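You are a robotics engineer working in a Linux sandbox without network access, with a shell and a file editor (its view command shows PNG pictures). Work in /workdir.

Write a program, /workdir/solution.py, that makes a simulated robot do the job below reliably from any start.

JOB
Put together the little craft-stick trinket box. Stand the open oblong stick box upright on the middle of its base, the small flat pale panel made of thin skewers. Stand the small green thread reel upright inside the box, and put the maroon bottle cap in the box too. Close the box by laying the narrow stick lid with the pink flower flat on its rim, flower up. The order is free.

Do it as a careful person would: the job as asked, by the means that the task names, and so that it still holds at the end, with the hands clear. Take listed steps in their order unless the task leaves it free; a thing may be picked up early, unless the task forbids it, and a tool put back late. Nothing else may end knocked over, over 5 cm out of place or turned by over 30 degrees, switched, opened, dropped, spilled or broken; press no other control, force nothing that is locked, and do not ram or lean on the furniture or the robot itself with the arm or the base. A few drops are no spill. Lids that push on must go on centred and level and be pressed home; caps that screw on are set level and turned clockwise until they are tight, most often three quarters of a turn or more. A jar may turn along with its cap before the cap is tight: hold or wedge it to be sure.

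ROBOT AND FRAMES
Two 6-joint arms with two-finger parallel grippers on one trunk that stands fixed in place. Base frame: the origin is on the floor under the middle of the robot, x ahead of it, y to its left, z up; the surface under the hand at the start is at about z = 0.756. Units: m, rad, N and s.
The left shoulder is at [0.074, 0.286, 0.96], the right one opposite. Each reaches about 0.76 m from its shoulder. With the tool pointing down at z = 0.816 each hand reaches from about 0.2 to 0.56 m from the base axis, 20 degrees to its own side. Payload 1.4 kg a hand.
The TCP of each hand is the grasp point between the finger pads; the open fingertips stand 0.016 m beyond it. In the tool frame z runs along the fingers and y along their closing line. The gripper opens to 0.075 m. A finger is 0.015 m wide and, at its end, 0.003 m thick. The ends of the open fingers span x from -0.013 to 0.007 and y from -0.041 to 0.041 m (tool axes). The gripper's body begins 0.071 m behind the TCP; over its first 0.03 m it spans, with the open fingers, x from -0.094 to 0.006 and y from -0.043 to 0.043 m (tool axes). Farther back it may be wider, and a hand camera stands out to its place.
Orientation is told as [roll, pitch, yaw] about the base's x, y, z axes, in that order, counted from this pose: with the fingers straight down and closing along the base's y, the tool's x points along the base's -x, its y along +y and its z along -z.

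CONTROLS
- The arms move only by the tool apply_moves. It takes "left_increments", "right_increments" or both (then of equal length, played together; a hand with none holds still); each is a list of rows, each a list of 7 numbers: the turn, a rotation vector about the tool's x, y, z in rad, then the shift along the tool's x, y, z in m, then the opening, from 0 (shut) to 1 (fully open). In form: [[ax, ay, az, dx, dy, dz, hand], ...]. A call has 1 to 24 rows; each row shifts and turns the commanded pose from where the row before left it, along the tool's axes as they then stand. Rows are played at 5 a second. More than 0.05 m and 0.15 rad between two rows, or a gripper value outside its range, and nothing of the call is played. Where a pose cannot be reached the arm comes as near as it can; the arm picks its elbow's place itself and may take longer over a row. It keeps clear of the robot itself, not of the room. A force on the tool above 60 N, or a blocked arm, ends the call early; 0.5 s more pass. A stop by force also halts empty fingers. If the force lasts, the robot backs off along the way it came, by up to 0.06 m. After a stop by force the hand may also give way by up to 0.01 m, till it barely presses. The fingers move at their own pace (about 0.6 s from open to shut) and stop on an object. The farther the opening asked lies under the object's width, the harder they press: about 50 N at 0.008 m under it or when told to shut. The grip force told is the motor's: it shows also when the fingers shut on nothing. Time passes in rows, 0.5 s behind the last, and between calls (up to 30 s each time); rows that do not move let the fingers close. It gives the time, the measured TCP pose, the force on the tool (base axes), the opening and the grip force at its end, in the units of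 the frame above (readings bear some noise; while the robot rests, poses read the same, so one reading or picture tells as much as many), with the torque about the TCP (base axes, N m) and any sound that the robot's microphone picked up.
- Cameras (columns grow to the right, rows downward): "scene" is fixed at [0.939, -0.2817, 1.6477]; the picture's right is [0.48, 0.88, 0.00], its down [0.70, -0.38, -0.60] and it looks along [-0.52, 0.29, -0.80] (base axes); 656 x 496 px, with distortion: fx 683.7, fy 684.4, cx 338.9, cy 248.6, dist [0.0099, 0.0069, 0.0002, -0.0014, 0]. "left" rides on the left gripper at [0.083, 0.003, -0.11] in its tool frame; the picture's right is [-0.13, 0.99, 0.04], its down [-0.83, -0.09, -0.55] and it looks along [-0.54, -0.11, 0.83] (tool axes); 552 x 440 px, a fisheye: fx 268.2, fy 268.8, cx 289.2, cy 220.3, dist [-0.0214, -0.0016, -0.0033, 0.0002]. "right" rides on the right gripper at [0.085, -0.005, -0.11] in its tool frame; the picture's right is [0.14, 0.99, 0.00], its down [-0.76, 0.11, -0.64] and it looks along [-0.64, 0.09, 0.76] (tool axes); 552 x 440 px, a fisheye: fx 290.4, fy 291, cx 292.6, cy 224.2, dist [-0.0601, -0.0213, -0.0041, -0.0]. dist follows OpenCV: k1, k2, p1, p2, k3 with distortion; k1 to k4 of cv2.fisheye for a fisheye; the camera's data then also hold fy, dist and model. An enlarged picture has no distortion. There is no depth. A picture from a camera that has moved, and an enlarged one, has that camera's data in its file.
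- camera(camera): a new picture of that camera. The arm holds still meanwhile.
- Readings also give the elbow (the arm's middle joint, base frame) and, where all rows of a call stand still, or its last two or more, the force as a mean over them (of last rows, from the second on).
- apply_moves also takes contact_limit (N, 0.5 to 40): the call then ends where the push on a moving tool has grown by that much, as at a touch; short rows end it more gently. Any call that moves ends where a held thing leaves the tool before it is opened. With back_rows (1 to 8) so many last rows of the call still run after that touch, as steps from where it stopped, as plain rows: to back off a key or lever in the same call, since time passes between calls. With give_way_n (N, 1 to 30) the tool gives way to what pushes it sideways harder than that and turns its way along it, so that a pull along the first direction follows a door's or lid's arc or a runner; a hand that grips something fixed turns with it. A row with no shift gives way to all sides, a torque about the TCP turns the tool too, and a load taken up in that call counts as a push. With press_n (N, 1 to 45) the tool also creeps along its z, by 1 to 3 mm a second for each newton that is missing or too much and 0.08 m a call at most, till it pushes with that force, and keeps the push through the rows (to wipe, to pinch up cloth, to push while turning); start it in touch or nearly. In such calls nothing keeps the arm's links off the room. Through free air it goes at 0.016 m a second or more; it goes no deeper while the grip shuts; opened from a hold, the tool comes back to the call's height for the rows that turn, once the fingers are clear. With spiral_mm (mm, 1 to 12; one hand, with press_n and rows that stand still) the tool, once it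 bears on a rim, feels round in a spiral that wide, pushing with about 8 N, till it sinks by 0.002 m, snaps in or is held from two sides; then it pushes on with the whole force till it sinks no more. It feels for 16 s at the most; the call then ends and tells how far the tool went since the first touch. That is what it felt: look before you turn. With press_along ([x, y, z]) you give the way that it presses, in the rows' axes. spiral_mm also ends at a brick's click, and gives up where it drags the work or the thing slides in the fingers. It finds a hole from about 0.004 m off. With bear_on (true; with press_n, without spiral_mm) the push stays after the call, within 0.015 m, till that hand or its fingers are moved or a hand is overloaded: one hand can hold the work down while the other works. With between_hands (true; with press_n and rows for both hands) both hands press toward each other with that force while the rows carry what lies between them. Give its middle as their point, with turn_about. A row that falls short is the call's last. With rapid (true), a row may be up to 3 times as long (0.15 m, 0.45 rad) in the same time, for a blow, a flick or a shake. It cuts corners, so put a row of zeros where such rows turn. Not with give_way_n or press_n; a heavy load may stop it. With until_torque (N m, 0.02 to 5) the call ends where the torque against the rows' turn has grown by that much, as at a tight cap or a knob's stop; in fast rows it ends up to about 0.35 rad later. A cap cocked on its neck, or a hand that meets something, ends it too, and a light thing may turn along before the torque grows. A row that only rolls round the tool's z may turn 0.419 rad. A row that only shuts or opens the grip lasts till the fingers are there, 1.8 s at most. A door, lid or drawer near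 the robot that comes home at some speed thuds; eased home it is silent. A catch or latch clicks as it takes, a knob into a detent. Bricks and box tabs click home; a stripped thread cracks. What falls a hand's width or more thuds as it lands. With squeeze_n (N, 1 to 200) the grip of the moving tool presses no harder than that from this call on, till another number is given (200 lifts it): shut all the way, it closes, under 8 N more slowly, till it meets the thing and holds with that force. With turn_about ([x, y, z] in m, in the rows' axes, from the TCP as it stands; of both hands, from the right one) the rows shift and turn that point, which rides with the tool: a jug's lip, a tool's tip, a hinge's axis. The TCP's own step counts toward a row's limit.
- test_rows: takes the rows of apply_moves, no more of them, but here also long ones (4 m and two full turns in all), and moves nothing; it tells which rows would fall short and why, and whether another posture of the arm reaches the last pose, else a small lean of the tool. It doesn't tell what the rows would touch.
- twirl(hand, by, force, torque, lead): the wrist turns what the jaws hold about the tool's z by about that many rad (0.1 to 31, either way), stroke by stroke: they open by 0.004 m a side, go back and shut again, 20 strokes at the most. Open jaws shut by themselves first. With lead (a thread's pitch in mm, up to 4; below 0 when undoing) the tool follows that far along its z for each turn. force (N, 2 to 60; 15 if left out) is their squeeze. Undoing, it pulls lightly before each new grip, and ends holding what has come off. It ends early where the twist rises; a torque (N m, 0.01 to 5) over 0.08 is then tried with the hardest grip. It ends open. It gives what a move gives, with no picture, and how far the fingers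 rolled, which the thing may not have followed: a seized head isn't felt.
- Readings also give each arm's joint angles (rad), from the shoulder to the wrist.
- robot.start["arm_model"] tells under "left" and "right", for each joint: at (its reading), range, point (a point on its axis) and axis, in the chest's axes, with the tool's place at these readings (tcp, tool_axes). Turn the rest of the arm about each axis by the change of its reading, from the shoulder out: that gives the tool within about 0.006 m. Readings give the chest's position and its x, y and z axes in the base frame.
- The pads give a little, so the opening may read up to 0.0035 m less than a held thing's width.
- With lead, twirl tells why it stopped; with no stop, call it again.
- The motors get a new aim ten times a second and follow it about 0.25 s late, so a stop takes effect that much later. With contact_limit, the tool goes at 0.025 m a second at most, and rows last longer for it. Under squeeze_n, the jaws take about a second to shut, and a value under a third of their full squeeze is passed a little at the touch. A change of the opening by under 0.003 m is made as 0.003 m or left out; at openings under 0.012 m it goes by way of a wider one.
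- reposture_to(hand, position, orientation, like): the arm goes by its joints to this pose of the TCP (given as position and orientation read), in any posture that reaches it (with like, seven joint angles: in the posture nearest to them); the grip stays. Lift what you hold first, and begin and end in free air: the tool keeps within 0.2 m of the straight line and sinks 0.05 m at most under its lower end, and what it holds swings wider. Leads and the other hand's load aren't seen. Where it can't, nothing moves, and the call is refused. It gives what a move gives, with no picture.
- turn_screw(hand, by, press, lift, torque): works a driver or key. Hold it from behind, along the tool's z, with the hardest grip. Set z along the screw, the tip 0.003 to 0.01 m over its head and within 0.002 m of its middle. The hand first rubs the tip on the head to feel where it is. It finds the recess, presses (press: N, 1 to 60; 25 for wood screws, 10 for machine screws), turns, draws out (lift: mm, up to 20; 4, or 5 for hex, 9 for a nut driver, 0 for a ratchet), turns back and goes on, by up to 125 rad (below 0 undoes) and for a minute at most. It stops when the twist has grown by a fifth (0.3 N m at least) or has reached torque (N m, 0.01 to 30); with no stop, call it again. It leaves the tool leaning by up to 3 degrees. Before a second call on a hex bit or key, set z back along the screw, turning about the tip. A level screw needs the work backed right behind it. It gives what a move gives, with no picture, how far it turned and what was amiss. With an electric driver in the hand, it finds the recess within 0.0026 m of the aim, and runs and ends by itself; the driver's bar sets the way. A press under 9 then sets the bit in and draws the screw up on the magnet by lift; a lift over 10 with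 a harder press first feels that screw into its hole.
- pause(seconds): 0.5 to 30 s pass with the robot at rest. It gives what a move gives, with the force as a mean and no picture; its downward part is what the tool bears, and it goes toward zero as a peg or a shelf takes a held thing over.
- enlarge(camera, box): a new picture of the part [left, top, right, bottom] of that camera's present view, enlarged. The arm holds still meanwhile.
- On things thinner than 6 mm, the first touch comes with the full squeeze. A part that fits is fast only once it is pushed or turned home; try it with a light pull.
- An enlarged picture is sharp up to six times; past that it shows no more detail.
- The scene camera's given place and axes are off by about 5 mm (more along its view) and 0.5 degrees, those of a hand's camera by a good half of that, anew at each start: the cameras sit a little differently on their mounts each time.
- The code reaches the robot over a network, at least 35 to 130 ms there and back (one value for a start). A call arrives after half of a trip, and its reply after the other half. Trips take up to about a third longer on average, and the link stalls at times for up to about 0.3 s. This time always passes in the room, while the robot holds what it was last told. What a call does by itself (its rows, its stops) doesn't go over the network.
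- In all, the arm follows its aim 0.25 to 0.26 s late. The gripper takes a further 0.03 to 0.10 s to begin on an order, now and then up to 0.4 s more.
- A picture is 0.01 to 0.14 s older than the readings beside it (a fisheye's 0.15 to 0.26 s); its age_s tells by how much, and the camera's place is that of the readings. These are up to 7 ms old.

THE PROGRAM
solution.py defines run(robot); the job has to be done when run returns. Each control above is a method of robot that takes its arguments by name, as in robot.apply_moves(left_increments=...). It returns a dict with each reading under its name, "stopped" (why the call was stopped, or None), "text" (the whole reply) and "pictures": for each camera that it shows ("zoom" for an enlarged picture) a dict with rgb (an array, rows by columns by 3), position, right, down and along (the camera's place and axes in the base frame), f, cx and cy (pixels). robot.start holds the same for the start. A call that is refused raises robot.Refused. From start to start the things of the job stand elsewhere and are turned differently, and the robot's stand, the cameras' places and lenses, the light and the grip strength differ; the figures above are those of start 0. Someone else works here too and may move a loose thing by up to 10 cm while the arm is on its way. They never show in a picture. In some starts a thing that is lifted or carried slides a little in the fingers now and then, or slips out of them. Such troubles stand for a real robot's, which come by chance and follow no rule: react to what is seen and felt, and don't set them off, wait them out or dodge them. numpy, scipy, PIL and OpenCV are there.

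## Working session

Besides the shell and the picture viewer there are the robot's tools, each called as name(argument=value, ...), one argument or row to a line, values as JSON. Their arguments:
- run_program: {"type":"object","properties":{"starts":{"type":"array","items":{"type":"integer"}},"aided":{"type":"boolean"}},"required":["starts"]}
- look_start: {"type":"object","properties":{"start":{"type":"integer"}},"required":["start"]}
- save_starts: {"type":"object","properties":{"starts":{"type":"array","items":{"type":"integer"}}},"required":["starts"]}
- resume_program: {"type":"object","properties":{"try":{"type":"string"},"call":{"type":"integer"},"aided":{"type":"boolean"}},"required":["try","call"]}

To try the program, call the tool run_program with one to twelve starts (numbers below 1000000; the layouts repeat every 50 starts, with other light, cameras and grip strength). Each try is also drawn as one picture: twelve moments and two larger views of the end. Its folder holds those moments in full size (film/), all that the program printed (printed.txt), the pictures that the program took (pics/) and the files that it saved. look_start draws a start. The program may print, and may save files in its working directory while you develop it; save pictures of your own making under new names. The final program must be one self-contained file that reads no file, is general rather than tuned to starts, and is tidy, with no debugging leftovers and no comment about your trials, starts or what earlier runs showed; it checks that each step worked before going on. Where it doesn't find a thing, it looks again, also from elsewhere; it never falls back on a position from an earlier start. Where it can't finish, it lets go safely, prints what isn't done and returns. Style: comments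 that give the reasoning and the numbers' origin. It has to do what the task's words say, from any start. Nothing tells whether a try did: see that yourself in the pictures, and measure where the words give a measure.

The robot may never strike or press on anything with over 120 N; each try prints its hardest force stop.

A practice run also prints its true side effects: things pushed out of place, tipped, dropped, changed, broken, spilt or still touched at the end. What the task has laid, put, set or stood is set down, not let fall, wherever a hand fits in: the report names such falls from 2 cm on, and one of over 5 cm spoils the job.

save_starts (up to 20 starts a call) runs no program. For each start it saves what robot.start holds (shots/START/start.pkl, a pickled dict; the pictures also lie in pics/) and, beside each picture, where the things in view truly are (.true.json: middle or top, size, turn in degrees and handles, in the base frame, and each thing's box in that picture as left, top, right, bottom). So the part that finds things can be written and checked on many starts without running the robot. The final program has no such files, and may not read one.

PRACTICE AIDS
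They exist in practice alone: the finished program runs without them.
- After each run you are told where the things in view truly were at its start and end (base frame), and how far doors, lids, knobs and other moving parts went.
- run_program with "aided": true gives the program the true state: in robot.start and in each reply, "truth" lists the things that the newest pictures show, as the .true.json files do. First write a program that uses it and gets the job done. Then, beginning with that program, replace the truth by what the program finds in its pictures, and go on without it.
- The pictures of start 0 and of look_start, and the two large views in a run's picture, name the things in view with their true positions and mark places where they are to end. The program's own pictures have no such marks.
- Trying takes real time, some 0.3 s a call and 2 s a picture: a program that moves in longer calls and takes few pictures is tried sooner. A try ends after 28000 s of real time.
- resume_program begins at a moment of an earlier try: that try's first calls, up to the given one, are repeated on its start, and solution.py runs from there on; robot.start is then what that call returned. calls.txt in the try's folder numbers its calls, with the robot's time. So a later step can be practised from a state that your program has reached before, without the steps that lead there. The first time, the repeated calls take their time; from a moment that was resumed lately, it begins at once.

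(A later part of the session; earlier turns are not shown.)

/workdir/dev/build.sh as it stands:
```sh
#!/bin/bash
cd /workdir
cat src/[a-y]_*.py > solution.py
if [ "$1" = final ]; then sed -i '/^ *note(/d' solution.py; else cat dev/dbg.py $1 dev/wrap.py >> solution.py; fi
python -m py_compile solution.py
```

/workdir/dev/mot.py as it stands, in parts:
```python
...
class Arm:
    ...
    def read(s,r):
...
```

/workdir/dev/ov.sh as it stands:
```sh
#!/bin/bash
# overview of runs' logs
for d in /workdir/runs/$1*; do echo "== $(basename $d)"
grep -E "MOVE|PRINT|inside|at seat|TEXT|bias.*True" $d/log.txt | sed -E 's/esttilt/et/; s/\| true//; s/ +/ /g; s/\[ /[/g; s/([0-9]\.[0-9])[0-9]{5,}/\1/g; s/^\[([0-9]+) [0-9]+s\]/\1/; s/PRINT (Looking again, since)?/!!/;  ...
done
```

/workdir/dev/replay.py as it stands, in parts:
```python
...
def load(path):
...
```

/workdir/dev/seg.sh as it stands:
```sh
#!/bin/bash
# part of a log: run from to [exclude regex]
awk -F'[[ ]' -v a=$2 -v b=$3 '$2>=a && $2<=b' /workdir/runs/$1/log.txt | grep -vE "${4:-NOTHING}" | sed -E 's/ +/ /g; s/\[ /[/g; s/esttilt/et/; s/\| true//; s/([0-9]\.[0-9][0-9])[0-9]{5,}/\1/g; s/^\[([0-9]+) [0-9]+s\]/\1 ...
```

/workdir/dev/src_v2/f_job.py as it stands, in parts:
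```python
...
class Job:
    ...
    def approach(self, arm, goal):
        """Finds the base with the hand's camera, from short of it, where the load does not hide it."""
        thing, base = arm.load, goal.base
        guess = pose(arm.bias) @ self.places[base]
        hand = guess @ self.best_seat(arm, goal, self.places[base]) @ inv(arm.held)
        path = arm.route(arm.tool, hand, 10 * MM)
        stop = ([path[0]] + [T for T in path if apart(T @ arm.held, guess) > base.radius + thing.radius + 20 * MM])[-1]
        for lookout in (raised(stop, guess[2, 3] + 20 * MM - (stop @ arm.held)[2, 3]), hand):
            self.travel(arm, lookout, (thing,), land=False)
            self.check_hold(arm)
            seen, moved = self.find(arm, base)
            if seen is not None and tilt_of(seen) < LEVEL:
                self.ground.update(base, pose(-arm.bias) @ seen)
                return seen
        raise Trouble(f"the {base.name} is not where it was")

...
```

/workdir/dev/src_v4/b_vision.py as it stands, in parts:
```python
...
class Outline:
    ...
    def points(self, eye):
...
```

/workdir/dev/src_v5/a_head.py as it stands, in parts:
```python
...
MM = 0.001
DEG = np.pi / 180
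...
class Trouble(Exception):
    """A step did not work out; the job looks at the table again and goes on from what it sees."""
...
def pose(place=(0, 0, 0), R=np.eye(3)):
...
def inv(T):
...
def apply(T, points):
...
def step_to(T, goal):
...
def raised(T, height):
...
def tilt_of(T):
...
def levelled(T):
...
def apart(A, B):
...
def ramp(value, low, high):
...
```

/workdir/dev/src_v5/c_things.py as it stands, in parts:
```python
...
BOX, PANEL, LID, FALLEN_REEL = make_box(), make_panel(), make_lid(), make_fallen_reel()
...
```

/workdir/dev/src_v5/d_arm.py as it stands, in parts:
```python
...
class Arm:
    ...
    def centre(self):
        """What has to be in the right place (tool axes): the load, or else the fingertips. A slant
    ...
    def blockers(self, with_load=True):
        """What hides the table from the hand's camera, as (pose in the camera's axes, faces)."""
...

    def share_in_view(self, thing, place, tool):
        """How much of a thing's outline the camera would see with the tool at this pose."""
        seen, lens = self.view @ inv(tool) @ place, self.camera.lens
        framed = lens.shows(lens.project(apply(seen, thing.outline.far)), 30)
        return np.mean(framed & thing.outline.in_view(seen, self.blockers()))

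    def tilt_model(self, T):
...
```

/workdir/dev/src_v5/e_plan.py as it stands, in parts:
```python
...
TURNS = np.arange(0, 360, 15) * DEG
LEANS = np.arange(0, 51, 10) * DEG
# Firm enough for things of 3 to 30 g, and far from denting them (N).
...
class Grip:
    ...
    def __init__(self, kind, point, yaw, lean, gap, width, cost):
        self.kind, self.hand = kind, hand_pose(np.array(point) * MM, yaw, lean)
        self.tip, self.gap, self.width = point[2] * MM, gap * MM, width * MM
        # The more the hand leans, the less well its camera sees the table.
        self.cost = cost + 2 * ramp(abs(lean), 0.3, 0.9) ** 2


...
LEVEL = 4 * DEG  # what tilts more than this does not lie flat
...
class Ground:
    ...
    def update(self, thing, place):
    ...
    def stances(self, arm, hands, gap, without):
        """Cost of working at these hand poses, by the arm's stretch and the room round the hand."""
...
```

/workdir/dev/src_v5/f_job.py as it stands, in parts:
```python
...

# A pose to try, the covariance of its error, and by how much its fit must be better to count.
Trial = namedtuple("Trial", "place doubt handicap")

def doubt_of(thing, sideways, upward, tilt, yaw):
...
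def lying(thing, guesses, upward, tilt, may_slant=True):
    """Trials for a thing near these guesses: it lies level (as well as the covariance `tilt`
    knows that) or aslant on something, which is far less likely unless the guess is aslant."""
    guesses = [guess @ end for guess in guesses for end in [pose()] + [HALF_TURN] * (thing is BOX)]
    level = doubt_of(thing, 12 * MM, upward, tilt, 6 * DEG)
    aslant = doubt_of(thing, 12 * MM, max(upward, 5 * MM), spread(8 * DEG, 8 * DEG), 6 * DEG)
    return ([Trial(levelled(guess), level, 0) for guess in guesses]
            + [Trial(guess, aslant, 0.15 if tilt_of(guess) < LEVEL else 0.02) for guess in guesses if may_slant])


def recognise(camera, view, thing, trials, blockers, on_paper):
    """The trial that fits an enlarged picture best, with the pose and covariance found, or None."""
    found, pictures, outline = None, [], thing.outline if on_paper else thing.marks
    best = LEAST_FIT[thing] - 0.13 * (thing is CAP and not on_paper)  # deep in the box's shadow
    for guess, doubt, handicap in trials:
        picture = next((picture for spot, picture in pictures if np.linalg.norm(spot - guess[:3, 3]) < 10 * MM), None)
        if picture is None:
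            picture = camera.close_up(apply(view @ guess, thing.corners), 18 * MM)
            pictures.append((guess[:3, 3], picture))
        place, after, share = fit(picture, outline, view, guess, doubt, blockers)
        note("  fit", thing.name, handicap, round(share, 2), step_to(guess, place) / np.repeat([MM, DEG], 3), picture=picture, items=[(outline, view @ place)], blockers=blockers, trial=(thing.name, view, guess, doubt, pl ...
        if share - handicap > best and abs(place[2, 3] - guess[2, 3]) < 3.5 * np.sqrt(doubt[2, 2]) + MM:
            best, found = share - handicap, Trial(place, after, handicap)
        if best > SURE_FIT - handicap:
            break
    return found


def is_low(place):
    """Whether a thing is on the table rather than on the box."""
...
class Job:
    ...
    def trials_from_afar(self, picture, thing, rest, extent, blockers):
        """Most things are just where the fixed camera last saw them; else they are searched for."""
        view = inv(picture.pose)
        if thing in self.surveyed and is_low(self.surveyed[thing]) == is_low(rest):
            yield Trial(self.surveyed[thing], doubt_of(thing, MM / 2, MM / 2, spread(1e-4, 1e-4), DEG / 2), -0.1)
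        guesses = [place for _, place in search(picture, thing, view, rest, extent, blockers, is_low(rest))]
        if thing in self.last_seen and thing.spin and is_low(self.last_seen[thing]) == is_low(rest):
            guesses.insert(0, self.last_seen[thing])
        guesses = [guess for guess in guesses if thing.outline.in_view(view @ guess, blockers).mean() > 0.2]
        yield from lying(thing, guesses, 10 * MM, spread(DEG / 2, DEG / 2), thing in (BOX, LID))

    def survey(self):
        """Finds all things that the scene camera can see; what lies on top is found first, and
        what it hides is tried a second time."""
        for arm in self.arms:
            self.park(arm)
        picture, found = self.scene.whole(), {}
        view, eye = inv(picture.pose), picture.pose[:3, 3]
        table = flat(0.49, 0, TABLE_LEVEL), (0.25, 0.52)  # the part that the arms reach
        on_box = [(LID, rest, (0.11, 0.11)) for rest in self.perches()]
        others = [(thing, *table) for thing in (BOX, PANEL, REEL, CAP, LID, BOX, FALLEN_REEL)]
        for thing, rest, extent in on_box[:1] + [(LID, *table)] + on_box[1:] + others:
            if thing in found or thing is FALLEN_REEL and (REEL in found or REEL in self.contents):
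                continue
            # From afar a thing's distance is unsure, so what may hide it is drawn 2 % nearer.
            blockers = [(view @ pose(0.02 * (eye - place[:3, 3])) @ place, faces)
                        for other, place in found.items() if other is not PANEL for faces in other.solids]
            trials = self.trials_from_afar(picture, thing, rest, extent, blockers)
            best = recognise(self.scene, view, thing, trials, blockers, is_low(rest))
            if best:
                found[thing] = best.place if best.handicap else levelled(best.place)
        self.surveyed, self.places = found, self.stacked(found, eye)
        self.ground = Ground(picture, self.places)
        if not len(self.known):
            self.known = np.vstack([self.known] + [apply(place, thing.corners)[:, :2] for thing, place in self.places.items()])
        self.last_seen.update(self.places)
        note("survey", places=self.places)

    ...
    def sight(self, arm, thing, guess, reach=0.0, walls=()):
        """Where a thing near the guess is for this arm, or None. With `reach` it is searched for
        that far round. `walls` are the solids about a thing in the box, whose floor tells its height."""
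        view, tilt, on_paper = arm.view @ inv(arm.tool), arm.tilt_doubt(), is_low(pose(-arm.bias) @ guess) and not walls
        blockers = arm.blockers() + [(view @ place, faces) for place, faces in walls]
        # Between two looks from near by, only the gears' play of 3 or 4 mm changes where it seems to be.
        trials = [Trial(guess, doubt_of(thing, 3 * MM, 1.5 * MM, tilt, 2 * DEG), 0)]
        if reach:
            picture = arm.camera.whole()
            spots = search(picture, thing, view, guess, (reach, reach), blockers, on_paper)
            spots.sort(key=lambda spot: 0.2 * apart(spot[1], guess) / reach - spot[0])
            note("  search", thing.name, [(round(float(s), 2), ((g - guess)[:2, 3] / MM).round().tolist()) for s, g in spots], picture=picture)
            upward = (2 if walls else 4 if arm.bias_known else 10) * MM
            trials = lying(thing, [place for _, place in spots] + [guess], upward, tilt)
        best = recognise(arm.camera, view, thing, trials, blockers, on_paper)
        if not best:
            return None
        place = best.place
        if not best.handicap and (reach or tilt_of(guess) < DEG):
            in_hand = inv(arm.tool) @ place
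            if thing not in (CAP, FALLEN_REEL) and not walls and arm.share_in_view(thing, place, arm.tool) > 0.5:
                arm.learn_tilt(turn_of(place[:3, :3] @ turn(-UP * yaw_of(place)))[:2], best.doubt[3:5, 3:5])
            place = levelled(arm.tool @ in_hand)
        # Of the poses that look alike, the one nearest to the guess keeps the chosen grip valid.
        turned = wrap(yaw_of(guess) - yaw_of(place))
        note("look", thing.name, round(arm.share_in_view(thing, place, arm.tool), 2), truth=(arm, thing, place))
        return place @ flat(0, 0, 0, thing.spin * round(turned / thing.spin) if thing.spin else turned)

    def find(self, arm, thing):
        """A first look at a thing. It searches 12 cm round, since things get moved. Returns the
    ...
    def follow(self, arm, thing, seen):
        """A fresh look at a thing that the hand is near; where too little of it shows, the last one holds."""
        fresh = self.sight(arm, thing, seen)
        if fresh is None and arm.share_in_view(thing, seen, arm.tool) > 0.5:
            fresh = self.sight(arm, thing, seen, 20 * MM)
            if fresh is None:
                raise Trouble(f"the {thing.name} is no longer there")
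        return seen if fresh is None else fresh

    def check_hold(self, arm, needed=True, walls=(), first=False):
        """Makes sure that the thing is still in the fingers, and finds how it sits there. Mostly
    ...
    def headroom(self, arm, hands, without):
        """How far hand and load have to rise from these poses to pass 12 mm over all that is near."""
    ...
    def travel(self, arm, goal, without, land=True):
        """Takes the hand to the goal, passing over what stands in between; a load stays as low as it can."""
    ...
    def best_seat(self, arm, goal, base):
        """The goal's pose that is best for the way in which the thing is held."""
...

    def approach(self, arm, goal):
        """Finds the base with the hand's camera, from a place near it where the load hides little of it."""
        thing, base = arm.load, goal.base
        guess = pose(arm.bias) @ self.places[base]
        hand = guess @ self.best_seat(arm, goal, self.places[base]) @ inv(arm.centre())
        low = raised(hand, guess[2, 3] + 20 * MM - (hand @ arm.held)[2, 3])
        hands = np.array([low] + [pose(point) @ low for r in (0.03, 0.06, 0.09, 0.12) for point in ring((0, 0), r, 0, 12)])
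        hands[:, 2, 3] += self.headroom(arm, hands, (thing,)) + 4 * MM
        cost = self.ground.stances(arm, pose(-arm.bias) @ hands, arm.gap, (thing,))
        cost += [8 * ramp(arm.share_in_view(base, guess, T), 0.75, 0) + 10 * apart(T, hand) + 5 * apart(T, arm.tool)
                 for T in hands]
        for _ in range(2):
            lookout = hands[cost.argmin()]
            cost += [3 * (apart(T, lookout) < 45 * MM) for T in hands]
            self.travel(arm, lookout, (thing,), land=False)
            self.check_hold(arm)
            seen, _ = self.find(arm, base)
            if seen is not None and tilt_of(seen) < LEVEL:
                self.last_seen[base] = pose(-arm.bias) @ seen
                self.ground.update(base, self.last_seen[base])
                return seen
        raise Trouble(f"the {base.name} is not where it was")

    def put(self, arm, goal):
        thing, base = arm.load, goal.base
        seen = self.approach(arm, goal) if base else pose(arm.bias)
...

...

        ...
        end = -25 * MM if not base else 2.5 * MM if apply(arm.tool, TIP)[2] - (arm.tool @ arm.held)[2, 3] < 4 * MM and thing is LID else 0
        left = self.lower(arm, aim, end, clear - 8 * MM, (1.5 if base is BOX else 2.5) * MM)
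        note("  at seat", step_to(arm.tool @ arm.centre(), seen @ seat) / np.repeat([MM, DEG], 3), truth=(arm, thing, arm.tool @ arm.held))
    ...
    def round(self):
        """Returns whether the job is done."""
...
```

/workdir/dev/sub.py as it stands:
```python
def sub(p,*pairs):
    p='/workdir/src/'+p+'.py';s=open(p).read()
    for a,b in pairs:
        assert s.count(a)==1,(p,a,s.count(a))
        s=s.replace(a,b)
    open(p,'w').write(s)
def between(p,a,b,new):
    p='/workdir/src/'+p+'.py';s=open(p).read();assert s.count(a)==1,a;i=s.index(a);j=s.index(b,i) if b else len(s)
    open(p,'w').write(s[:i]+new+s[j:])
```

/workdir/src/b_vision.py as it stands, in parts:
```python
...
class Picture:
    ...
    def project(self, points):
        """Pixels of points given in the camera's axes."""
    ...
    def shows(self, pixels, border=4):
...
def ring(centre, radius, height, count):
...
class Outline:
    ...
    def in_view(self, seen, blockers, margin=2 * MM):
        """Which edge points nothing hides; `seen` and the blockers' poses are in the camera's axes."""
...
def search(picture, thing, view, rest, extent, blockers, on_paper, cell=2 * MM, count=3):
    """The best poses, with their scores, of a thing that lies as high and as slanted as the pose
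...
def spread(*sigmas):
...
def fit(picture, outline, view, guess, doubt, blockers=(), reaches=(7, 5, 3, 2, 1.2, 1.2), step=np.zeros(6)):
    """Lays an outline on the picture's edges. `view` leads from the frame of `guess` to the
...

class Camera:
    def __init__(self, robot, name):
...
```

```bash
cd /workdir && cat > /tmp/e.py <<'EOF'
exec(open('/workdir/dev/sub.py').read())
sub('b_vision',('''class Camera:''','''def fit_thoroughly(picture, outline, view, guess, doubt, blockers):
    """A fit that explains only a part of the outline may be caught with the rest out of reach of
    its edges, so it is tried again from further along the two ways that this part leaves most open."""
    best = place, after, share = fit(picture, outline, view, guess, doubt, blockers)
    scale = np.repeat([1, np.abs(outline.far).max() / 2], 3)
    ways = np.linalg.eigh(after * np.outer(scale, scale))[1].T / scale
    for way, length in ((-1, 5), (-1, -5), (-1, 11), (-1, -11), (-2, 5), (-2, -5)) if 0.3 < share < 0.85 else ():
        start = step_to(guess, place) + ways[way] * length * MM
        other = fit(picture, outline, view, guess, doubt, blockers, (4, 3, 2, 1.2, 1.2), start)
        if other[2] > max(best[2], share + 0.1, 0.6):
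            best = other
    return best


class Camera:'''))
sub('d_arm',('''    def share_in_view(self, thing, place, tool):
        """How much of a thing's outline the camera would see with the tool at this pose."""
        seen, lens = self.view @ inv(tool) @ place, self.camera.lens
        framed = lens.shows(lens.project(apply(seen, thing.outline.far)), 30)
        return np.mean(framed & thing.outline.in_view(seen, self.blockers()))
''','''    def prospect(self, thing, place, tool):
        """How well the camera would see a thing with the tool at this pose: the share of its
        outline that shows at over 8 degrees, and by about how much its place would be left open.
        An edge fixes the thing only across the view of it, to 0.3 mm for some 20 points."""
        seen, lens, outline = self.view @ inv(tool) @ place, self.camera.lens, thing.outline
        rays = inv(seen)[:3, 3] - outline.far
        shown = lens.shows(lens.project(apply(seen, outline.far)), 30) & outline.in_view(seen, self.blockers())
        shown &= rays[:, 2] > np.sin(8 * DEG) * np.linalg.norm(rays, axis=1)
        across = np.cross(rays, outline.along)
        slopes = (np.c_[across, np.cross(outline.far, across)] / np.linalg.norm(across, axis=1, keepdims=True))[shown]
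        certainty = slopes.T @ slopes / (1.3 * MM) ** 2 + np.linalg.inv(spread(*np.repeat([8 * MM, 2 * DEG], 3)))
        return shown.mean(), np.sqrt(np.linalg.inv(certainty)[:2, :2].trace())
'''))
sub('e_plan',('LEANS = np.arange(0, 51, 10) * DEG','LEANS = np.array([0, 10, 20, 30, 35, 40, 45]) * DEG'),
('''        # The more the hand leans, the less well its camera sees the table.
        self.cost = cost + 2 * ramp(abs(lean), 0.3, 0.9) ** 2''','''        # The camera looks down at 57 degrees less the lean, and under 20 it hardly tells distance.
        self.cost = cost + (lean / (36 * DEG)) ** 8'''))
sub('f_job',('''# A pose to try, the covariance of its error, and by how much its fit must be better to count.
Trial = namedtuple("Trial", "place doubt handicap")''','''# A pose to try, the covariance of its error, by how much its fit must be better to count, and
# whether it takes the thing to lie level.
Trial = namedtuple("Trial", "place doubt handicap level", defaults=[False])'''),
('''[Trial(levelled(guess), level, 0) for guess in guesses]''','''[Trial(levelled(guess), level, 0, True) for guess in guesses]'''),
('''    for guess, doubt, handicap in trials:''','''    for guess, doubt, handicap, level in trials:'''),
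('''        place, after, share = fit(picture, outline, view, guess, doubt, blockers)''','''        place, after, share = (fit_thoroughly if level else fit)(picture, outline, view, guess, doubt, blockers)'''),
('Trial(place, after, handicap)','Trial(place, after, handicap, level)'),
('''        guesses = [place for _, place in search(picture, thing, view, rest, extent, blockers, is_low(rest))]
''','''        # Any board in the clutter has a panel's edges, but without paper all round it scores under 0.5.
        spots = search(picture, thing, view, rest, extent, blockers, is_low(rest))
        guesses = [place for score, place in spots if score > max(0.4 * spots[0][0], 0.55 * (thing is PANEL))]
'''),
('''best.place if best.handicap else levelled(best.place)''','''levelled(best.place) if best.level else best.place'''),
('''        # Between two looks from near by, only the gears' play of 3 or 4 mm changes where it seems to be.
        trials = [Trial(guess, doubt_of(thing, 3 * MM, 1.5 * MM, tilt, 2 * DEG), 0)]
''','''        # Between two looks from near by, only the gears' play of 3 or 4 mm changes where it seems
        # to be, unless the first look was a poor one.
        trials = [Trial(guess, doubt_of(thing, play * MM, play * MM / 2, tilt, 2 * DEG), handicap, tilt_of(guess) < DEG)
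                  for play, handicap in ((3, 0), (8, 0.12))]
'''),
('''        if not best.handicap and (reach or tilt_of(guess) < DEG):''','''        if best.level:'''),
('''not walls and arm.share_in_view(thing, place, arm.tool) > 0.5:''','''not walls and arm.prospect(thing, place, arm.tool)[0] > 0.5:'''),
('''round(arm.share_in_view(thing, place, arm.tool), 2)''','''np.array(arm.prospect(thing, place, arm.tool)) / (0.01, MM)'''),
('''if fresh is None and arm.share_in_view(thing, seen, arm.tool) > 0.5:''','''if fresh is None and arm.prospect(thing, seen, arm.tool)[0] > 0.5:'''),
('(1.5 if base is BOX else 2.5) * MM','(1.5 if base else 2.5) * MM'),
)
between('f_job','''    def approach(self''','''    def put(self''','''    def lookout(self, arm, goal, tried):
        """A low place near the goal from where the camera sees the base well past the load."""
        thing, base = arm.load, goal.base
        guess = pose(arm.bias) @ self.places[base]
        hand = guess @ self.best_seat(arm, goal, self.places[base]) @ inv(arm.centre())
        low = raised(hand, guess[2, 3] + 20 * MM - (hand @ arm.held)[2, 3])
        hands = np.array([low] + [pose(point) @ low for r in (0.03, 0.06, 0.09, 0.12) for point in ring((0, 0), r, 0, 12)])
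        hands[:, 2, 3] += self.headroom(arm, hands, (thing,)) + 4 * MM
        share, vagueness = np.transpose([arm.prospect(base, guess, T) for T in hands])
        cost = self.ground.stances(arm, pose(-arm.bias) @ hands, arm.gap, (thing,)) + 8 * ramp(share, 0.75, 0) + vagueness / MM
        cost += [10 * apart(T, hand) + 5 * apart(T, arm.tool) + sum(3 * (apart(T, old) < 45 * MM) for old in tried)
                 for T in hands]
        return hands[cost.argmin()]

    def approach(self, arm, goal):
        """Finds the base with the hand's camera, from a second place if the first shows it badly."""
        base, found, tried = goal.base, None, []
        while len(tried) < 2:
            tried.append(self.lookout(arm, goal, tried))
            self.travel(arm, tried[-1], (arm.load,), land=False)
            self.check_hold(arm)
            seen, moved = self.find(arm, base)
            if seen is not None and tilt_of(seen) < LEVEL:
                found = seen
                self.places[base] = self.last_seen[base] = pose(-arm.bias) @ seen
                self.ground.update(base, self.places[base])
                if arm.prospect(base, seen, arm.tool)[1] < 2 * MM:
                    break
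        if found is None:
            raise Trouble(f"the {base.name} is not where it was")
        return found

''')
sub('f_job',('seen, moved = self.find(arm, base)','seen, _ = self.find(arm, base)'))
EOF
python /tmp/e.py && dev/build.sh && grep -n share_in_view src/*.py dev/*.py
```

```text
(no output)
```

run_program(
  starts=[20,21,19,24,25,28,29],
  aided=true,
)

```text
start 20: the program ran to its end; ended at 444 s after 548 calls; force stops 0; side effects: none; picture: runs/031_start20/film.png
truly, at the start (base frame, m): stick box middle [0.604, -0.273, 0.776], turned -163.0 degrees; middle of the skewer panel, across the skewers top [0.626, -0.085, 0.76], turned -40.0 degrees; green thread reel middle [0.511, -0.033, 0.763], turned 1.0 degrees; stick box top [0.603, -0.27, 0.762], turned -159.0 degrees; maroon bottle cap middle [0.59, 0.078, 0.759], turned -74.0 degrees; flower lid middle [0.492, -0.249, 0.766], turned 81.0 degrees; peg lever middle [0.449, -0.018, 0.764], turned to -0.0 degrees (shut 0.0, open 16.0); clamping peg middle [0.449, -0.011, 0.757], turned -87.0 degrees; skewer panel middle [0.626, -0.085, 0.757], turned -40.0 degrees
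truly, at the end (base frame, m): stick box middle [0.631, -0.083, 0.783], turned -137.0 degrees; middle of the skewer panel, across the skewers top [0.626, -0.085, 0.76], turned -40.0 degrees; green thread reel middle [0.616, -0.096, 0.779], turned 48.0 degrees; stick box top [0.629, -0.082, 0.769], turned -132.0 degrees; maroon bottle cap middle [0.638, -0.067, 0.775], turned -85.0 degrees; flower lid middle [0.634, -0.08, 0.819], turned 53.0 degrees
truly, parts that move: peg lever turns from 0 (shut) to 16 (open) degrees: -0 at the start, -0 to -0 on the way, -0 at the end
The trinket box is put together.

start 21: the program ran to its end; ended at 313 s after 391 calls; force stops 0; side effects: none; picture: runs/031_start21/film.png
truly, at the start (base frame, m): stick box middle [0.553, -0.316, 0.792], turned 65.0 degrees; middle of the skewer panel, across the skewers top [0.502, -0.088, 0.777], turned 80.0 degrees; green thread reel middle [0.448, 0.121, 0.78], turned 24.0 degrees; stick box top [0.556, -0.317, 0.779], turned 69.0 degrees; maroon bottle cap middle [0.527, 0.288, 0.776], turned 171.0 degrees; flower lid middle [0.367, -0.226, 0.783], turned 0.0 degrees; peg lever middle [0.467, 0.018, 0.78], turned to -0.0 degrees (shut 0.0, open 16.0); clamping peg middle [0.468, 0.024, 0.773], turned -94.0 degrees; skewer panel middle [0.502, -0.088, 0.773], turned 80.0 degrees
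truly, at the end (base frame, m): stick box middle [0.492, -0.094, 0.799], turned 163.0 degrees; green thread reel middle [0.472, -0.086, 0.796], turned -37.0 degrees; stick box top [0.493, -0.091, 0.786], turned 167.0 degrees; maroon bottle cap middle [0.513, -0.099, 0.792], turned 103.0 degrees; flower lid middle [0.493, -0.089, 0.835], turned 172.0 degrees; cotton rag middle [0.533, 0.669, 0.77], its own corners [[0.384, 0.8, 0.771], [0.398, 0.54, 0.772], [0.663, 0.547, 0.77], [0.65, 0.807, 0.772]], 100% lying open
truly, parts that move: peg lever turns from 0 (shut) to 16 (open) degrees: -0 at the start, -0 to -0 on the way, -0 at the end
The trinket box is put together.

start 19: the program ran to its end; ended at 320 s after 406 calls; force stops 0; side effects: none; picture: runs/031_start19/film.png
truly, at the start (base frame, m): stick box middle [0.473, -0.152, 0.78], turned -21.0 degrees; middle of the skewer panel, across the skewers top [0.523, 0.16, 0.764], turned -15.0 degrees; green thread reel middle [0.4, 0.302, 0.767], turned -80.0 degrees; stick box top [0.472, -0.155, 0.766], turned -16.0 degrees; maroon bottle cap middle [0.366, 0.365, 0.763], turned 132.0 degrees; flower lid middle [0.407, -0.037, 0.77], turned -139.0 degrees; peg lever middle [0.434, 0.201, 0.768], turned to -0.0 degrees (shut 0.0, open 16.0); clamping peg middle [0.433, 0.208, 0.76], turned -85.0 degrees; skewer panel middle [0.523, 0.16, 0.761], turned -15.0 degrees
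truly, at the end (base frame, m): stick box middle [0.523, 0.162, 0.787], turned 70.0 degrees; middle of the skewer panel, across the skewers top [0.523, 0.16, 0.764], turned -14.0 degrees; green thread reel middle [0.531, 0.183, 0.783], turned 162.0 degrees; stick box top [0.525, 0.162, 0.773], turned 74.0 degrees; maroon bottle cap middle [0.522, 0.142, 0.779], turned 75.0 degrees; flower lid middle [0.522, 0.16, 0.822], turned -101.0 degrees; cotton rag middle [0.459, 0.713, 0.758], its own corners [[0.29, 0.817, 0.759], [0.349, 0.563, 0.759], [0.609, 0.616, 0.758], [0.551, 0.869, 0.759]], 100% lying open
truly, parts that move: peg lever turns from 0 (shut) to 16 (open) degrees: -0 at the start, -0 to -0 on the way, -0 at the end
The trinket box is put together.

start 24: the program ran to its end; ended at 333 s after 411 calls; force stops 0; side effects: none; picture: runs/031_start24/film.png
truly, at the start (base frame, m): stick box middle [0.475, -0.325, 0.773], turned -17.0 degrees; middle of the skewer panel, across the skewers top [0.578, -0.171, 0.758], turned -133.0 degrees; green thread reel middle [0.526, 0.015, 0.761], turned 100.0 degrees; stick box top [0.474, -0.328, 0.76], turned -13.0 degrees; maroon bottle cap middle [0.508, 0.137, 0.757], turned 155.0 degrees; flower lid middle [0.355, -0.304, 0.764], turned 114.0 degrees; peg lever middle [0.411, -0.065, 0.762], turned to -0.0 degrees (shut 0.0, open 16.0); clamping peg middle [0.411, -0.059, 0.754], turned -91.0 degrees; skewer panel middle [0.578, -0.171, 0.754], turned -133.0 degrees; wood chip middle [0.705, -0.294, 0.829], turned -116.0 degrees
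truly, at the end (base frame, m): stick box middle [0.571, -0.17, 0.78], turned 131.0 degrees; middle of the skewer panel, across the skewers top [0.574, -0.17, 0.758], turned -132.0 degrees; green thread reel middle [0.558, -0.154, 0.777], turned 26.0 degrees; stick box top [0.573, -0.168, 0.767], turned 136.0 degrees; flower lid middle [0.573, -0.166, 0.816], turned 140.0 degrees; cotton rag middle [0.502, 0.679, 0.752], its own corners [[0.346, 0.802, 0.752], [0.374, 0.543, 0.753], [0.638, 0.565, 0.751], [0.611, 0.823, 0.753]], 100% lying open
truly, parts that move: peg lever turns from 0 (shut) to 16 (open) degrees: -0 at the start, -0 to -0 on the way, -0 at the end
The trinket box is put together.

start 25: the program ran to its end; ended at 548 s after 717 calls; force stops 0; side effects: none; picture: runs/031_start25/film.png
truly, at the start (base frame, m): stick box middle [0.577, -0.199, 0.791], turned 12.0 degrees; middle of the skewer panel, across the skewers top [0.603, -0.074, 0.776], turned -103.0 degrees; green thread reel middle [0.584, 0.185, 0.779], turned -167.0 degrees; stick box top [0.578, -0.201, 0.778], turned 17.0 degrees; maroon bottle cap middle [0.42, 0.158, 0.775], turned 82.0 degrees; flower lid middle [0.387, -0.279, 0.782], turned -31.0 degrees; peg lever middle [0.452, 0.036, 0.78], turned to -0.0 degrees (shut 0.0, open 16.0); clamping peg middle [0.452, 0.043, 0.772], turned -93.0 degrees; skewer panel middle [0.603, -0.074, 0.772], turned -103.0 degrees
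truly, at the end (base frame, m): stick box middle [0.602, -0.069, 0.798], turned -26.0 degrees; middle of the skewer panel, across the skewers top [0.603, -0.074, 0.776], turned -103.0 degrees; green thread reel middle [0.621, -0.081, 0.795], turned -6.0 degrees; stick box top [0.601, -0.072, 0.785], turned -22.0 degrees; maroon bottle cap middle [0.581, -0.067, 0.791], turned -26.0 degrees; flower lid middle [0.601, -0.072, 0.834], turned -16.0 degrees
truly, parts that move: peg lever turns from 0 (shut) to 16 (open) degrees: -0 at the start, -0 to -0 on the way, -0 at the end
The trinket box is put together.

start 28: the program ran to its end; ended at 345 s after 472 calls; force stops 0; side effects: none; picture: runs/031_start28/film.png
truly, at the start (base frame, m): stick box middle [0.591, -0.014, 0.785], turned -166.0 degrees; middle of the skewer panel, across the skewers top [0.558, 0.134, 0.77], turned 9.0 degrees; green thread reel middle [0.539, 0.265, 0.772], turned -51.0 degrees; stick box top [0.59, -0.012, 0.772], turned -162.0 degrees; maroon bottle cap middle [0.504, 0.348, 0.768], turned -8.0 degrees; flower lid middle [0.412, -0.074, 0.775], turned -114.0 degrees; peg lever middle [0.449, 0.202, 0.773], turned to -0.0 degrees (shut 0.0, open 16.0); clamping peg middle [0.45, 0.209, 0.766], turned -93.0 degrees; skewer panel middle [0.558, 0.134, 0.766], turned 9.0 degrees
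truly, at the end (base frame, m): stick box middle [0.558, 0.132, 0.792], turned 94.0 degrees; middle of the skewer panel, across the skewers top [0.559, 0.135, 0.77], turned 9.0 degrees; green thread reel middle [0.558, 0.155, 0.789], turned -133.0 degrees; stick box top [0.56, 0.132, 0.779], turned 98.0 degrees; maroon bottle cap middle [0.561, 0.113, 0.785], turned -162.0 degrees; flower lid middle [0.561, 0.13, 0.828], turned -76.0 degrees; cotton rag middle [0.547, 0.713, 0.763], its own corners [[0.394, 0.84, 0.764], [0.416, 0.58, 0.765], [0.681, 0.596, 0.763], [0.66, 0.854, 0.765]], 100% lying open
truly, parts that move: peg lever turns from 0 (shut) to 16 (open) degrees: -0 at the start, -0 to -0 on the way, -0 at the end
The trinket box is put together.

start 29: the program ran to its end; ended at 309 s after 395 calls; force stops 0; side effects: none; picture: runs/031_start29/film.png
truly, at the start (base frame, m): stick box middle [0.463, -0.297, 0.785], turned 86.0 degrees; middle of the skewer panel, across the skewers top [0.439, -0.162, 0.769], turned -94.0 degrees; green thread reel middle [0.488, -0.068, 0.772], turned -78.0 degrees; stick box top [0.465, -0.297, 0.771], turned 90.0 degrees; maroon bottle cap middle [0.539, 0.101, 0.768], turned -151.0 degrees; flower lid middle [0.306, -0.195, 0.775], turned 125.0 degrees; peg lever middle [0.376, -0.064, 0.773], turned to -0.0 degrees (shut 0.0, open 16.0); clamping peg middle [0.377, -0.057, 0.765], turned -94.0 degrees; skewer panel middle [0.439, -0.162, 0.765], turned -94.0 degrees; wood chip middle [0.661, -0.291, 0.84], turned -119.0 degrees
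truly, at the end (base frame, m): stick box middle [0.44, -0.163, 0.792], turned 169.0 degrees; middle of the skewer panel, across the skewers top [0.439, -0.162, 0.769], turned -94.0 degrees; green thread reel middle [0.421, -0.158, 0.788], turned -88.0 degrees; stick box top [0.441, -0.161, 0.778], turned 173.0 degrees; maroon bottle cap middle [0.459, -0.164, 0.784], turned 151.0 degrees; flower lid middle [0.439, -0.158, 0.827], turned 179.0 degrees; purple tape piece middle [0.375, -0.903, 0.766], turned -99.0 degrees
truly, parts that move: peg lever turns from 0 (shut) to 16 (open) degrees: -0 at the start, -0 to -0 on the way, -0 at the end
The trinket box is put together.
```

```bash
cd /workdir && python dev/brief.py 031; dev/ov.sh 031 125 | grep -E "==|seat" | head -60; dev/seg.sh 031_start21 240 400 "miss|fit |survey (reel|cap)|hold lid|look lid|search" 130 | tail -50
```

```text
19: 8:box>p L35 c13.3 | 80:cap>b L20 c2.5 | 194:reel>b L20 c3.9 | !205 THE REEL IS NO LONGER THERE. | 220:reel>b L20 c4.2 | 322:lid>b L20 c3.0 | !406 THE TRINKET BOX IS PUT TOGETHER.
20: 8:cap>s L30 c7.1 | 73:cap>b R35 c4.2 | 188:reel>b R20 c3.6 | 293:box>p R30 c3.4 | 388:lid>b R30 c5.9 | !433 THE HELD THING LEFT THE TOOL; THE COMMANDED POSE | 458:lid>b R35 c6.2 | !548 THE TRINKET BOX IS PUT TOGETHER.
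21: 9:box>p R20 c13.5 | 80:cap>b L35 c5.0 | 179:reel>b R30 c3.9 | 283:lid>b R10 c2.9 | !391 THE TRINKET BOX IS PUT TOGETHER.
24: 8:box>p R20 c14.0 | 66:cap>b R40 c7.4 | 172:reel>b R30 c4.6 | 310:lid>b R20 c4.0 | !411 THE TRINKET BOX IS PUT TOGETHER.
25: 8:box>s R20 c12.8 | 76:cap>b L20 c2.5 | 193:reel>b L30 c5.2 | 315:box>p R30 c3.7 | !341 THE HELD THING LEFT THE TOOL; THE COMMANDED POSE | 362:box>p R30 c3.8 | 456:lid>b R40 c6.7 | !485 THE FINGERS DID NOT GET THE LID. | 509:lid>b R35 c6.6 | 621:lid>b R40 c13.8 | !717 THE TRINKET BOX IS PUT TOGETHER.
28: 8:box>s R30 c13.9 | 64:cap>b L30 c3.2 | 160:reel>b L20 c3.6 | 291:box>p L30 c2.8 | 390:lid>b L30 c3.2 | !472 THE TRINKET BOX IS PUT TOGETHER.
29: 8:box>p R0 c11.0 | !12 THE BOX IS NOT WHERE IT WAS. | 22:box>p R20 c11.9 | 91:cap>b L35 c5.2 | 201:reel>b R20 c3.6 | 305:lid>b R10 c4.1 | !395 THE TRINKET BOX IS PUT TOGETHER.
== 031_start19
65 seat -0.8 -0.2 -2.7 [525.6 161.7 762. ] yaw 72 tilt 4 err [-3.5 -4.6 2.9] et 3.4
172 seat -1.7 0.5 -2.2 [523. 142. 773.] yaw 68 tilt 2 err [-2.9 -2.7 1.8] et 2.3
291 seat 0.6 -1.3 2. [531. 183. 776.] yaw 162 tilt 3 err [-1.3 1.3 1.6] et 3.4
388 seat -0. 0.2 -1.6 [519.2 161.6 809. ] yaw -107 tilt 1 err [4.9 -2.8 2.1] et 1.9
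== 031_start20
57 seat -1.5 0.6 -0.1 [566. 23. 753.] yaw -71 tilt 3 err [-1.8 -10.8 11.2] et 6.1
162 seat -1.1 1.3 -1.9 [620. -261. 759.] yaw -112 tilt 11 err [1.1 6.5 13.8] et 7.5
262 seat -0.2 0.2 0. [585. -278. 763.] yaw 22 tilt 5 err [1.6 -2.5 9. ] et 7.0
355 seat -2.2 -1.5 -3.5 [628.3 -83.5 760. ] yaw -134 tilt 1 err [0.5 8.2 13.5] et 0.4
530 seat -1.5 -0.8 -4.3 [635.8 -81.6 805. ] yaw 47 tilt 1 err [-4.1 1.9 17.2] et 2.1
== 031_start21
64 seat -1.7 0.1 -2. [504.1 -86.4 776. ] yaw 166 tilt 2 err [-1.5 7.3 7. ] et 1.1
155 seat -0.4 1.3 1.7 [525. -94. 787.] yaw 103 tilt 6 err [-3.9 -3.5 11.5] et 4.8
249 seat 0.1 0.4 1.1 [483. -84. 786.] yaw -34 tilt 3 err [-1.1 9.2 7.9] et 2.7
373 seat -2.3 -0.6 -2.7 [496.4 -85.2 821. ] yaw 166 tilt 1 err [-3.6 2.4 5.9] et 1.1
== 031_start24
51 seat -1. -0.6 0.2 [577.7 -168.4 757. ] yaw 132 tilt 4 err [3.1 2.7 2.4] et 2.0
146 seat 0.4 0.7 0.4 [589. -184. 767.] yaw 92 tilt 3 err [1. 0.6 0.5] et 4.7
276 seat -1.5 1.5 -1.3 [561. -152. 774.] yaw 27 tilt 1 err [-1.1 0.9 -0.1] et 3.2
392 seat -2. -0.2 -2. [578.7 -163.3 802. ] yaw 134 tilt 2 err [-1.4 -3.8 0.8] et 1.2
== 031_start25
61 seat -1.1 -0.4 0.6 [412.7 -78.9 769. ] yaw 60 tilt 1 err [-2.1 3.9 2.6] et 1.3
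169 seat -1.5 0.4 -1.7 [400. -103. 777.] yaw 54 tilt 3 err [-1.6 -6. 5.9] et 2.3
283 seat -0.7 1.9 -3. [422. -65. 783.] yaw 75 tilt 3 err [-1.8 0.3 3.2] et 3.1
425 seat -0.8 -0.9 -1.7 [603.8 -73.6 775. ] yaw -17 tilt 2 err [-3.2 7.6 6.3] et 1.8
603 seat -1.4 -0.9 -5.3 [610.5 -76.8 821. ] yaw -15 tilt 1 err [-9.2 13. 9. ] et 1.4
697 seat -0.1 0. -0.9 [599.2 -74.6 821. ] yaw -22 tilt 3 err [-0.2 7.2 6.3] et 0.3
== 031_start28
48 seat -0.9 -1.5 -1.8 [479. 29.7 762. ] yaw 148 tilt 2 err [-1.4 -3.9 0.1] et 1.4
136 seat 0.6 1.3 0.6 [496. 19. 770.] yaw -109 tilt 6 err [1.2 -11.3 7.1] et 3.4
259 seat 0.3 -0.2 1. [459. 41. 773.] yaw -81 tilt 3 err [-0.1 -10.8 8.3] et 3.5
358 seat -0.7 0.7 -1. [560.1 132.7 769. ] yaw 97 tilt 2 err [2.5 -5.2 6.4] et 1.0
455 seat -0.8 1.3 -3.4 [557.8 128.2 815. ] yaw -82 tilt 0 err [1.9 -6.5 10.3] et 3.5
== 031_start29
75 seat -2. -0.2 -0.1 [439.8 -160.5 769. ] yaw 172 tilt 1 err [0.7 -0.7 -2.2] et 1.8
177 seat 0.4 0.2 1.9 [459. -164. 778.] yaw 151 tilt 3 err [-0.7 -1.8 10.7] et 2.0
274 seat -1.4 -0.8 0.1 [421. -157. 783.] yaw -88 tilt 1 err [1.8 -1.4 -1.2] et 0.7
378 seat -1.5 -1.1 -3.1 [442.1 -154. 814. ] yaw 173 tilt 1 err [-1.3 -11.8 0.8] et 0.1
240 hold reel 30.8 -0.12  [483. -85. 799.] yaw -34 tilt 2 err [-0.7 8.8 7.8] et 2.1
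242 look box [53. 1.6]  [503. -87.5 777. ] yaw 168 tilt 0 err [-0.9 9.3 6.7] et 0.0
243 hold reel 30.8 -0.12  [485. -84. 796.] yaw -34 tilt 3 err [-1.7 9.8 7.7] et 2.7
245 look box [48.2 1.9]  [503. -87.5 776. ] yaw 168 tilt 0 err [-2.5 7.4 4.8] et 0.0
246 hold reel 30.8 None  [483. -83. 787.] yaw -34 tilt 3 err [-1.1 7.9 7.4] et 3.0
248 look box [46.3 2.1]  [503. -86.5 777. ] yaw 168 tilt 0 err [-2.1 7.6 5.9] et 0.0
249 hold reel 30.8 None  [483. -84. 786.] yaw -34 tilt 3 err [-1.1 9.2 7.9] et 2.7
249 at seat [0.1 0.4 1.1 -2. 1. -0.6]  [483. -84. 786.] yaw -34 tilt 3 err [-1.1 9.2 7.9] et 2.7
251 opened 35.0 of 34.8
272 survey panel  [502.9 -88.6 770. ] yaw 166 tilt 0 err [11.9 2.9 -10. ] et 0.0
272 survey box  [502. -88.5 777. ] yaw 169 tilt 0 err [12.9 2.7 -10. ] et 0.0
272 survey lid  [366. -229. 770.] yaw -6 tilt 0 err [8. 7.8 -10. ] et 0.0
276 look box [95.7 1.1]  [502. -88.5 777. ] yaw 169 tilt 0 err [-1.2 5.5 4.4] et 0.0
276 bias right [-14.1 2.8 14.4] shift [-1.8 -3.5 -2.7] False
278 look reel [100. 1.4]  [482. -84. 786.] yaw -34 tilt 0 err [-3.4 5.6 4. ] et 0.0
278 inside reel [22.6 0.1 8.6] 0 true [20.5 -0.6 9. ]
283 look cap [100. 0.7]  [524. -95. 786.] yaw 106 tilt 0 err [-4.7 4.1 2.9] et 0.0
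283 inside cap [-19.8 3.9 7.5] 0 true [-22.9 2.2 9. ]
283 MOVE lid to box right lean 10 gap 0.056 cost 2.9 [30.1 10.4 25. ]
287 bias right [-4.3 -1. 14.3] shift [9.8 -3.9 -0.1] False
308 gap 35.7 expected 36.0
310 seat cost 0.0 [0. 0. 43.8] 0
315 look box [77.4 1. ]  [502. -88.5 777. ] yaw 169 tilt 0 err [0.4 5.1 4.1] et 0.0
315 bias right [-12.4 2.4 14.1] shift [-8.2 3.4 -0.3] False
315 seat cost 0.0 [0. 0. 43.8] 0
318 look box [37.2 2.1]  [502. -88.5 777. ] yaw 169 tilt 0 err [-0.4 5.8 3.5] et 0.0
321 look box [39. 2.1]  [502. -88.5 777. ] yaw 169 tilt 0 err [-0.5 5.9 3.3] et 0.0
324 look box [36.6 2.1]  [502. -88.5 777. ] yaw 169 tilt 0 err [-0.7 5.9 2.7] et 0.0
327 look box [40.2 1.8]  [502. -88.5 777. ] yaw 169 tilt 0 err [-0.5 6.3 2.3] et 0.0
330 look box [42.1 1.5]  [502. -88.5 775. ] yaw 168 tilt 1 err [-1.1 6.7 5. ] et 0.0
333 look box [42.7 1.5]  [502. -88.5 775. ] yaw 168 tilt 1 err [-1.6 6.2 4.6] et 0.0
336 look box [43.3 1.5]  [502. -88.5 775. ] yaw 168 tilt 1 err [-1.5 6.3 4.9] et 0.0
339 look box [42.7 1.5]  [501. -88.5 775. ] yaw 168 tilt 2 err [-2.3 5.5 4.5] et 0.0
342 look box [42.7 1.5]  [500.1 -89.4 775. ] yaw 167 tilt 2 err [-2.3 6. 4.7] et 0.0
345 look box [43.3 1.5]  [499.1 -89.4 775. ] yaw 167 tilt 2 err [-2.1 5.6 4.5] et 0.0
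348 look box [44.5 1.5]  [498.1 -89.4 775. ] yaw 167 tilt 2 err [-1.9 6. 4.7] et 0.0
351 look box [44.5 1.5]  [497.1 -90.4 775. ] yaw 167 tilt 2 err [-3. 6.2 4.6] et 0.0
354 look box [44.5 1.5]  [494.1 -90.4 774. ] yaw 166 tilt 3 err [-3. 5.1 5.5] et 0.0
357 look box [43.9 1.6]  [493.1 -90.4 774. ] yaw 166 tilt 3 err [-3.3 5.6 5.5] et 0.0
360 look box [40.2 1.6]  [492.1 -91.4 776. ] yaw 166 tilt 1 err [-1.2 7.4 4.7] et 0.0
363 look box [43.9 1.4]  [492.1 -90.4 776. ] yaw 166 tilt 1 err [-1.5 6.7 4.6] et 0.0
366 look box [45.1 1.4]  [492.1 -90.4 775. ] yaw 166 tilt 1 err [-1.4 6.7 5.6] et 0.0
369 look box [42.7 1.4]  [492.1 -90.4 776. ] yaw 166 tilt 0 err [-2.4 6.5 4.3] et 0.0
372 look box [44.5 1.6]  [492.1 -90.4 776. ] yaw 166 tilt 1 err [-1.6 7.1 4.4] et 0.0
373 at seat [-2.3 -0.6 -2.7 0.2 1.5 0.1]  [496.4 -85.2 821. ] yaw 166 tilt 1 err [-3.6 2.4 5.9] et 1.1
374 opened 47.6 of 47.7
391 survey panel  [491.9 -91.6 770. ] yaw 164 tilt 0 err [12.2 2.2 -10. ] et 0.0
391 survey box  [491.1 -91.4 777. ] yaw 166 tilt 0 err [12.6 2.9 -10. ] et 0.0
391 survey lid  [494.4 -86.2 822. ] yaw 166 tilt 0 err [11.6 0.2 -11.2] et 0.0
391 PRINT The trinket box is put together.
```

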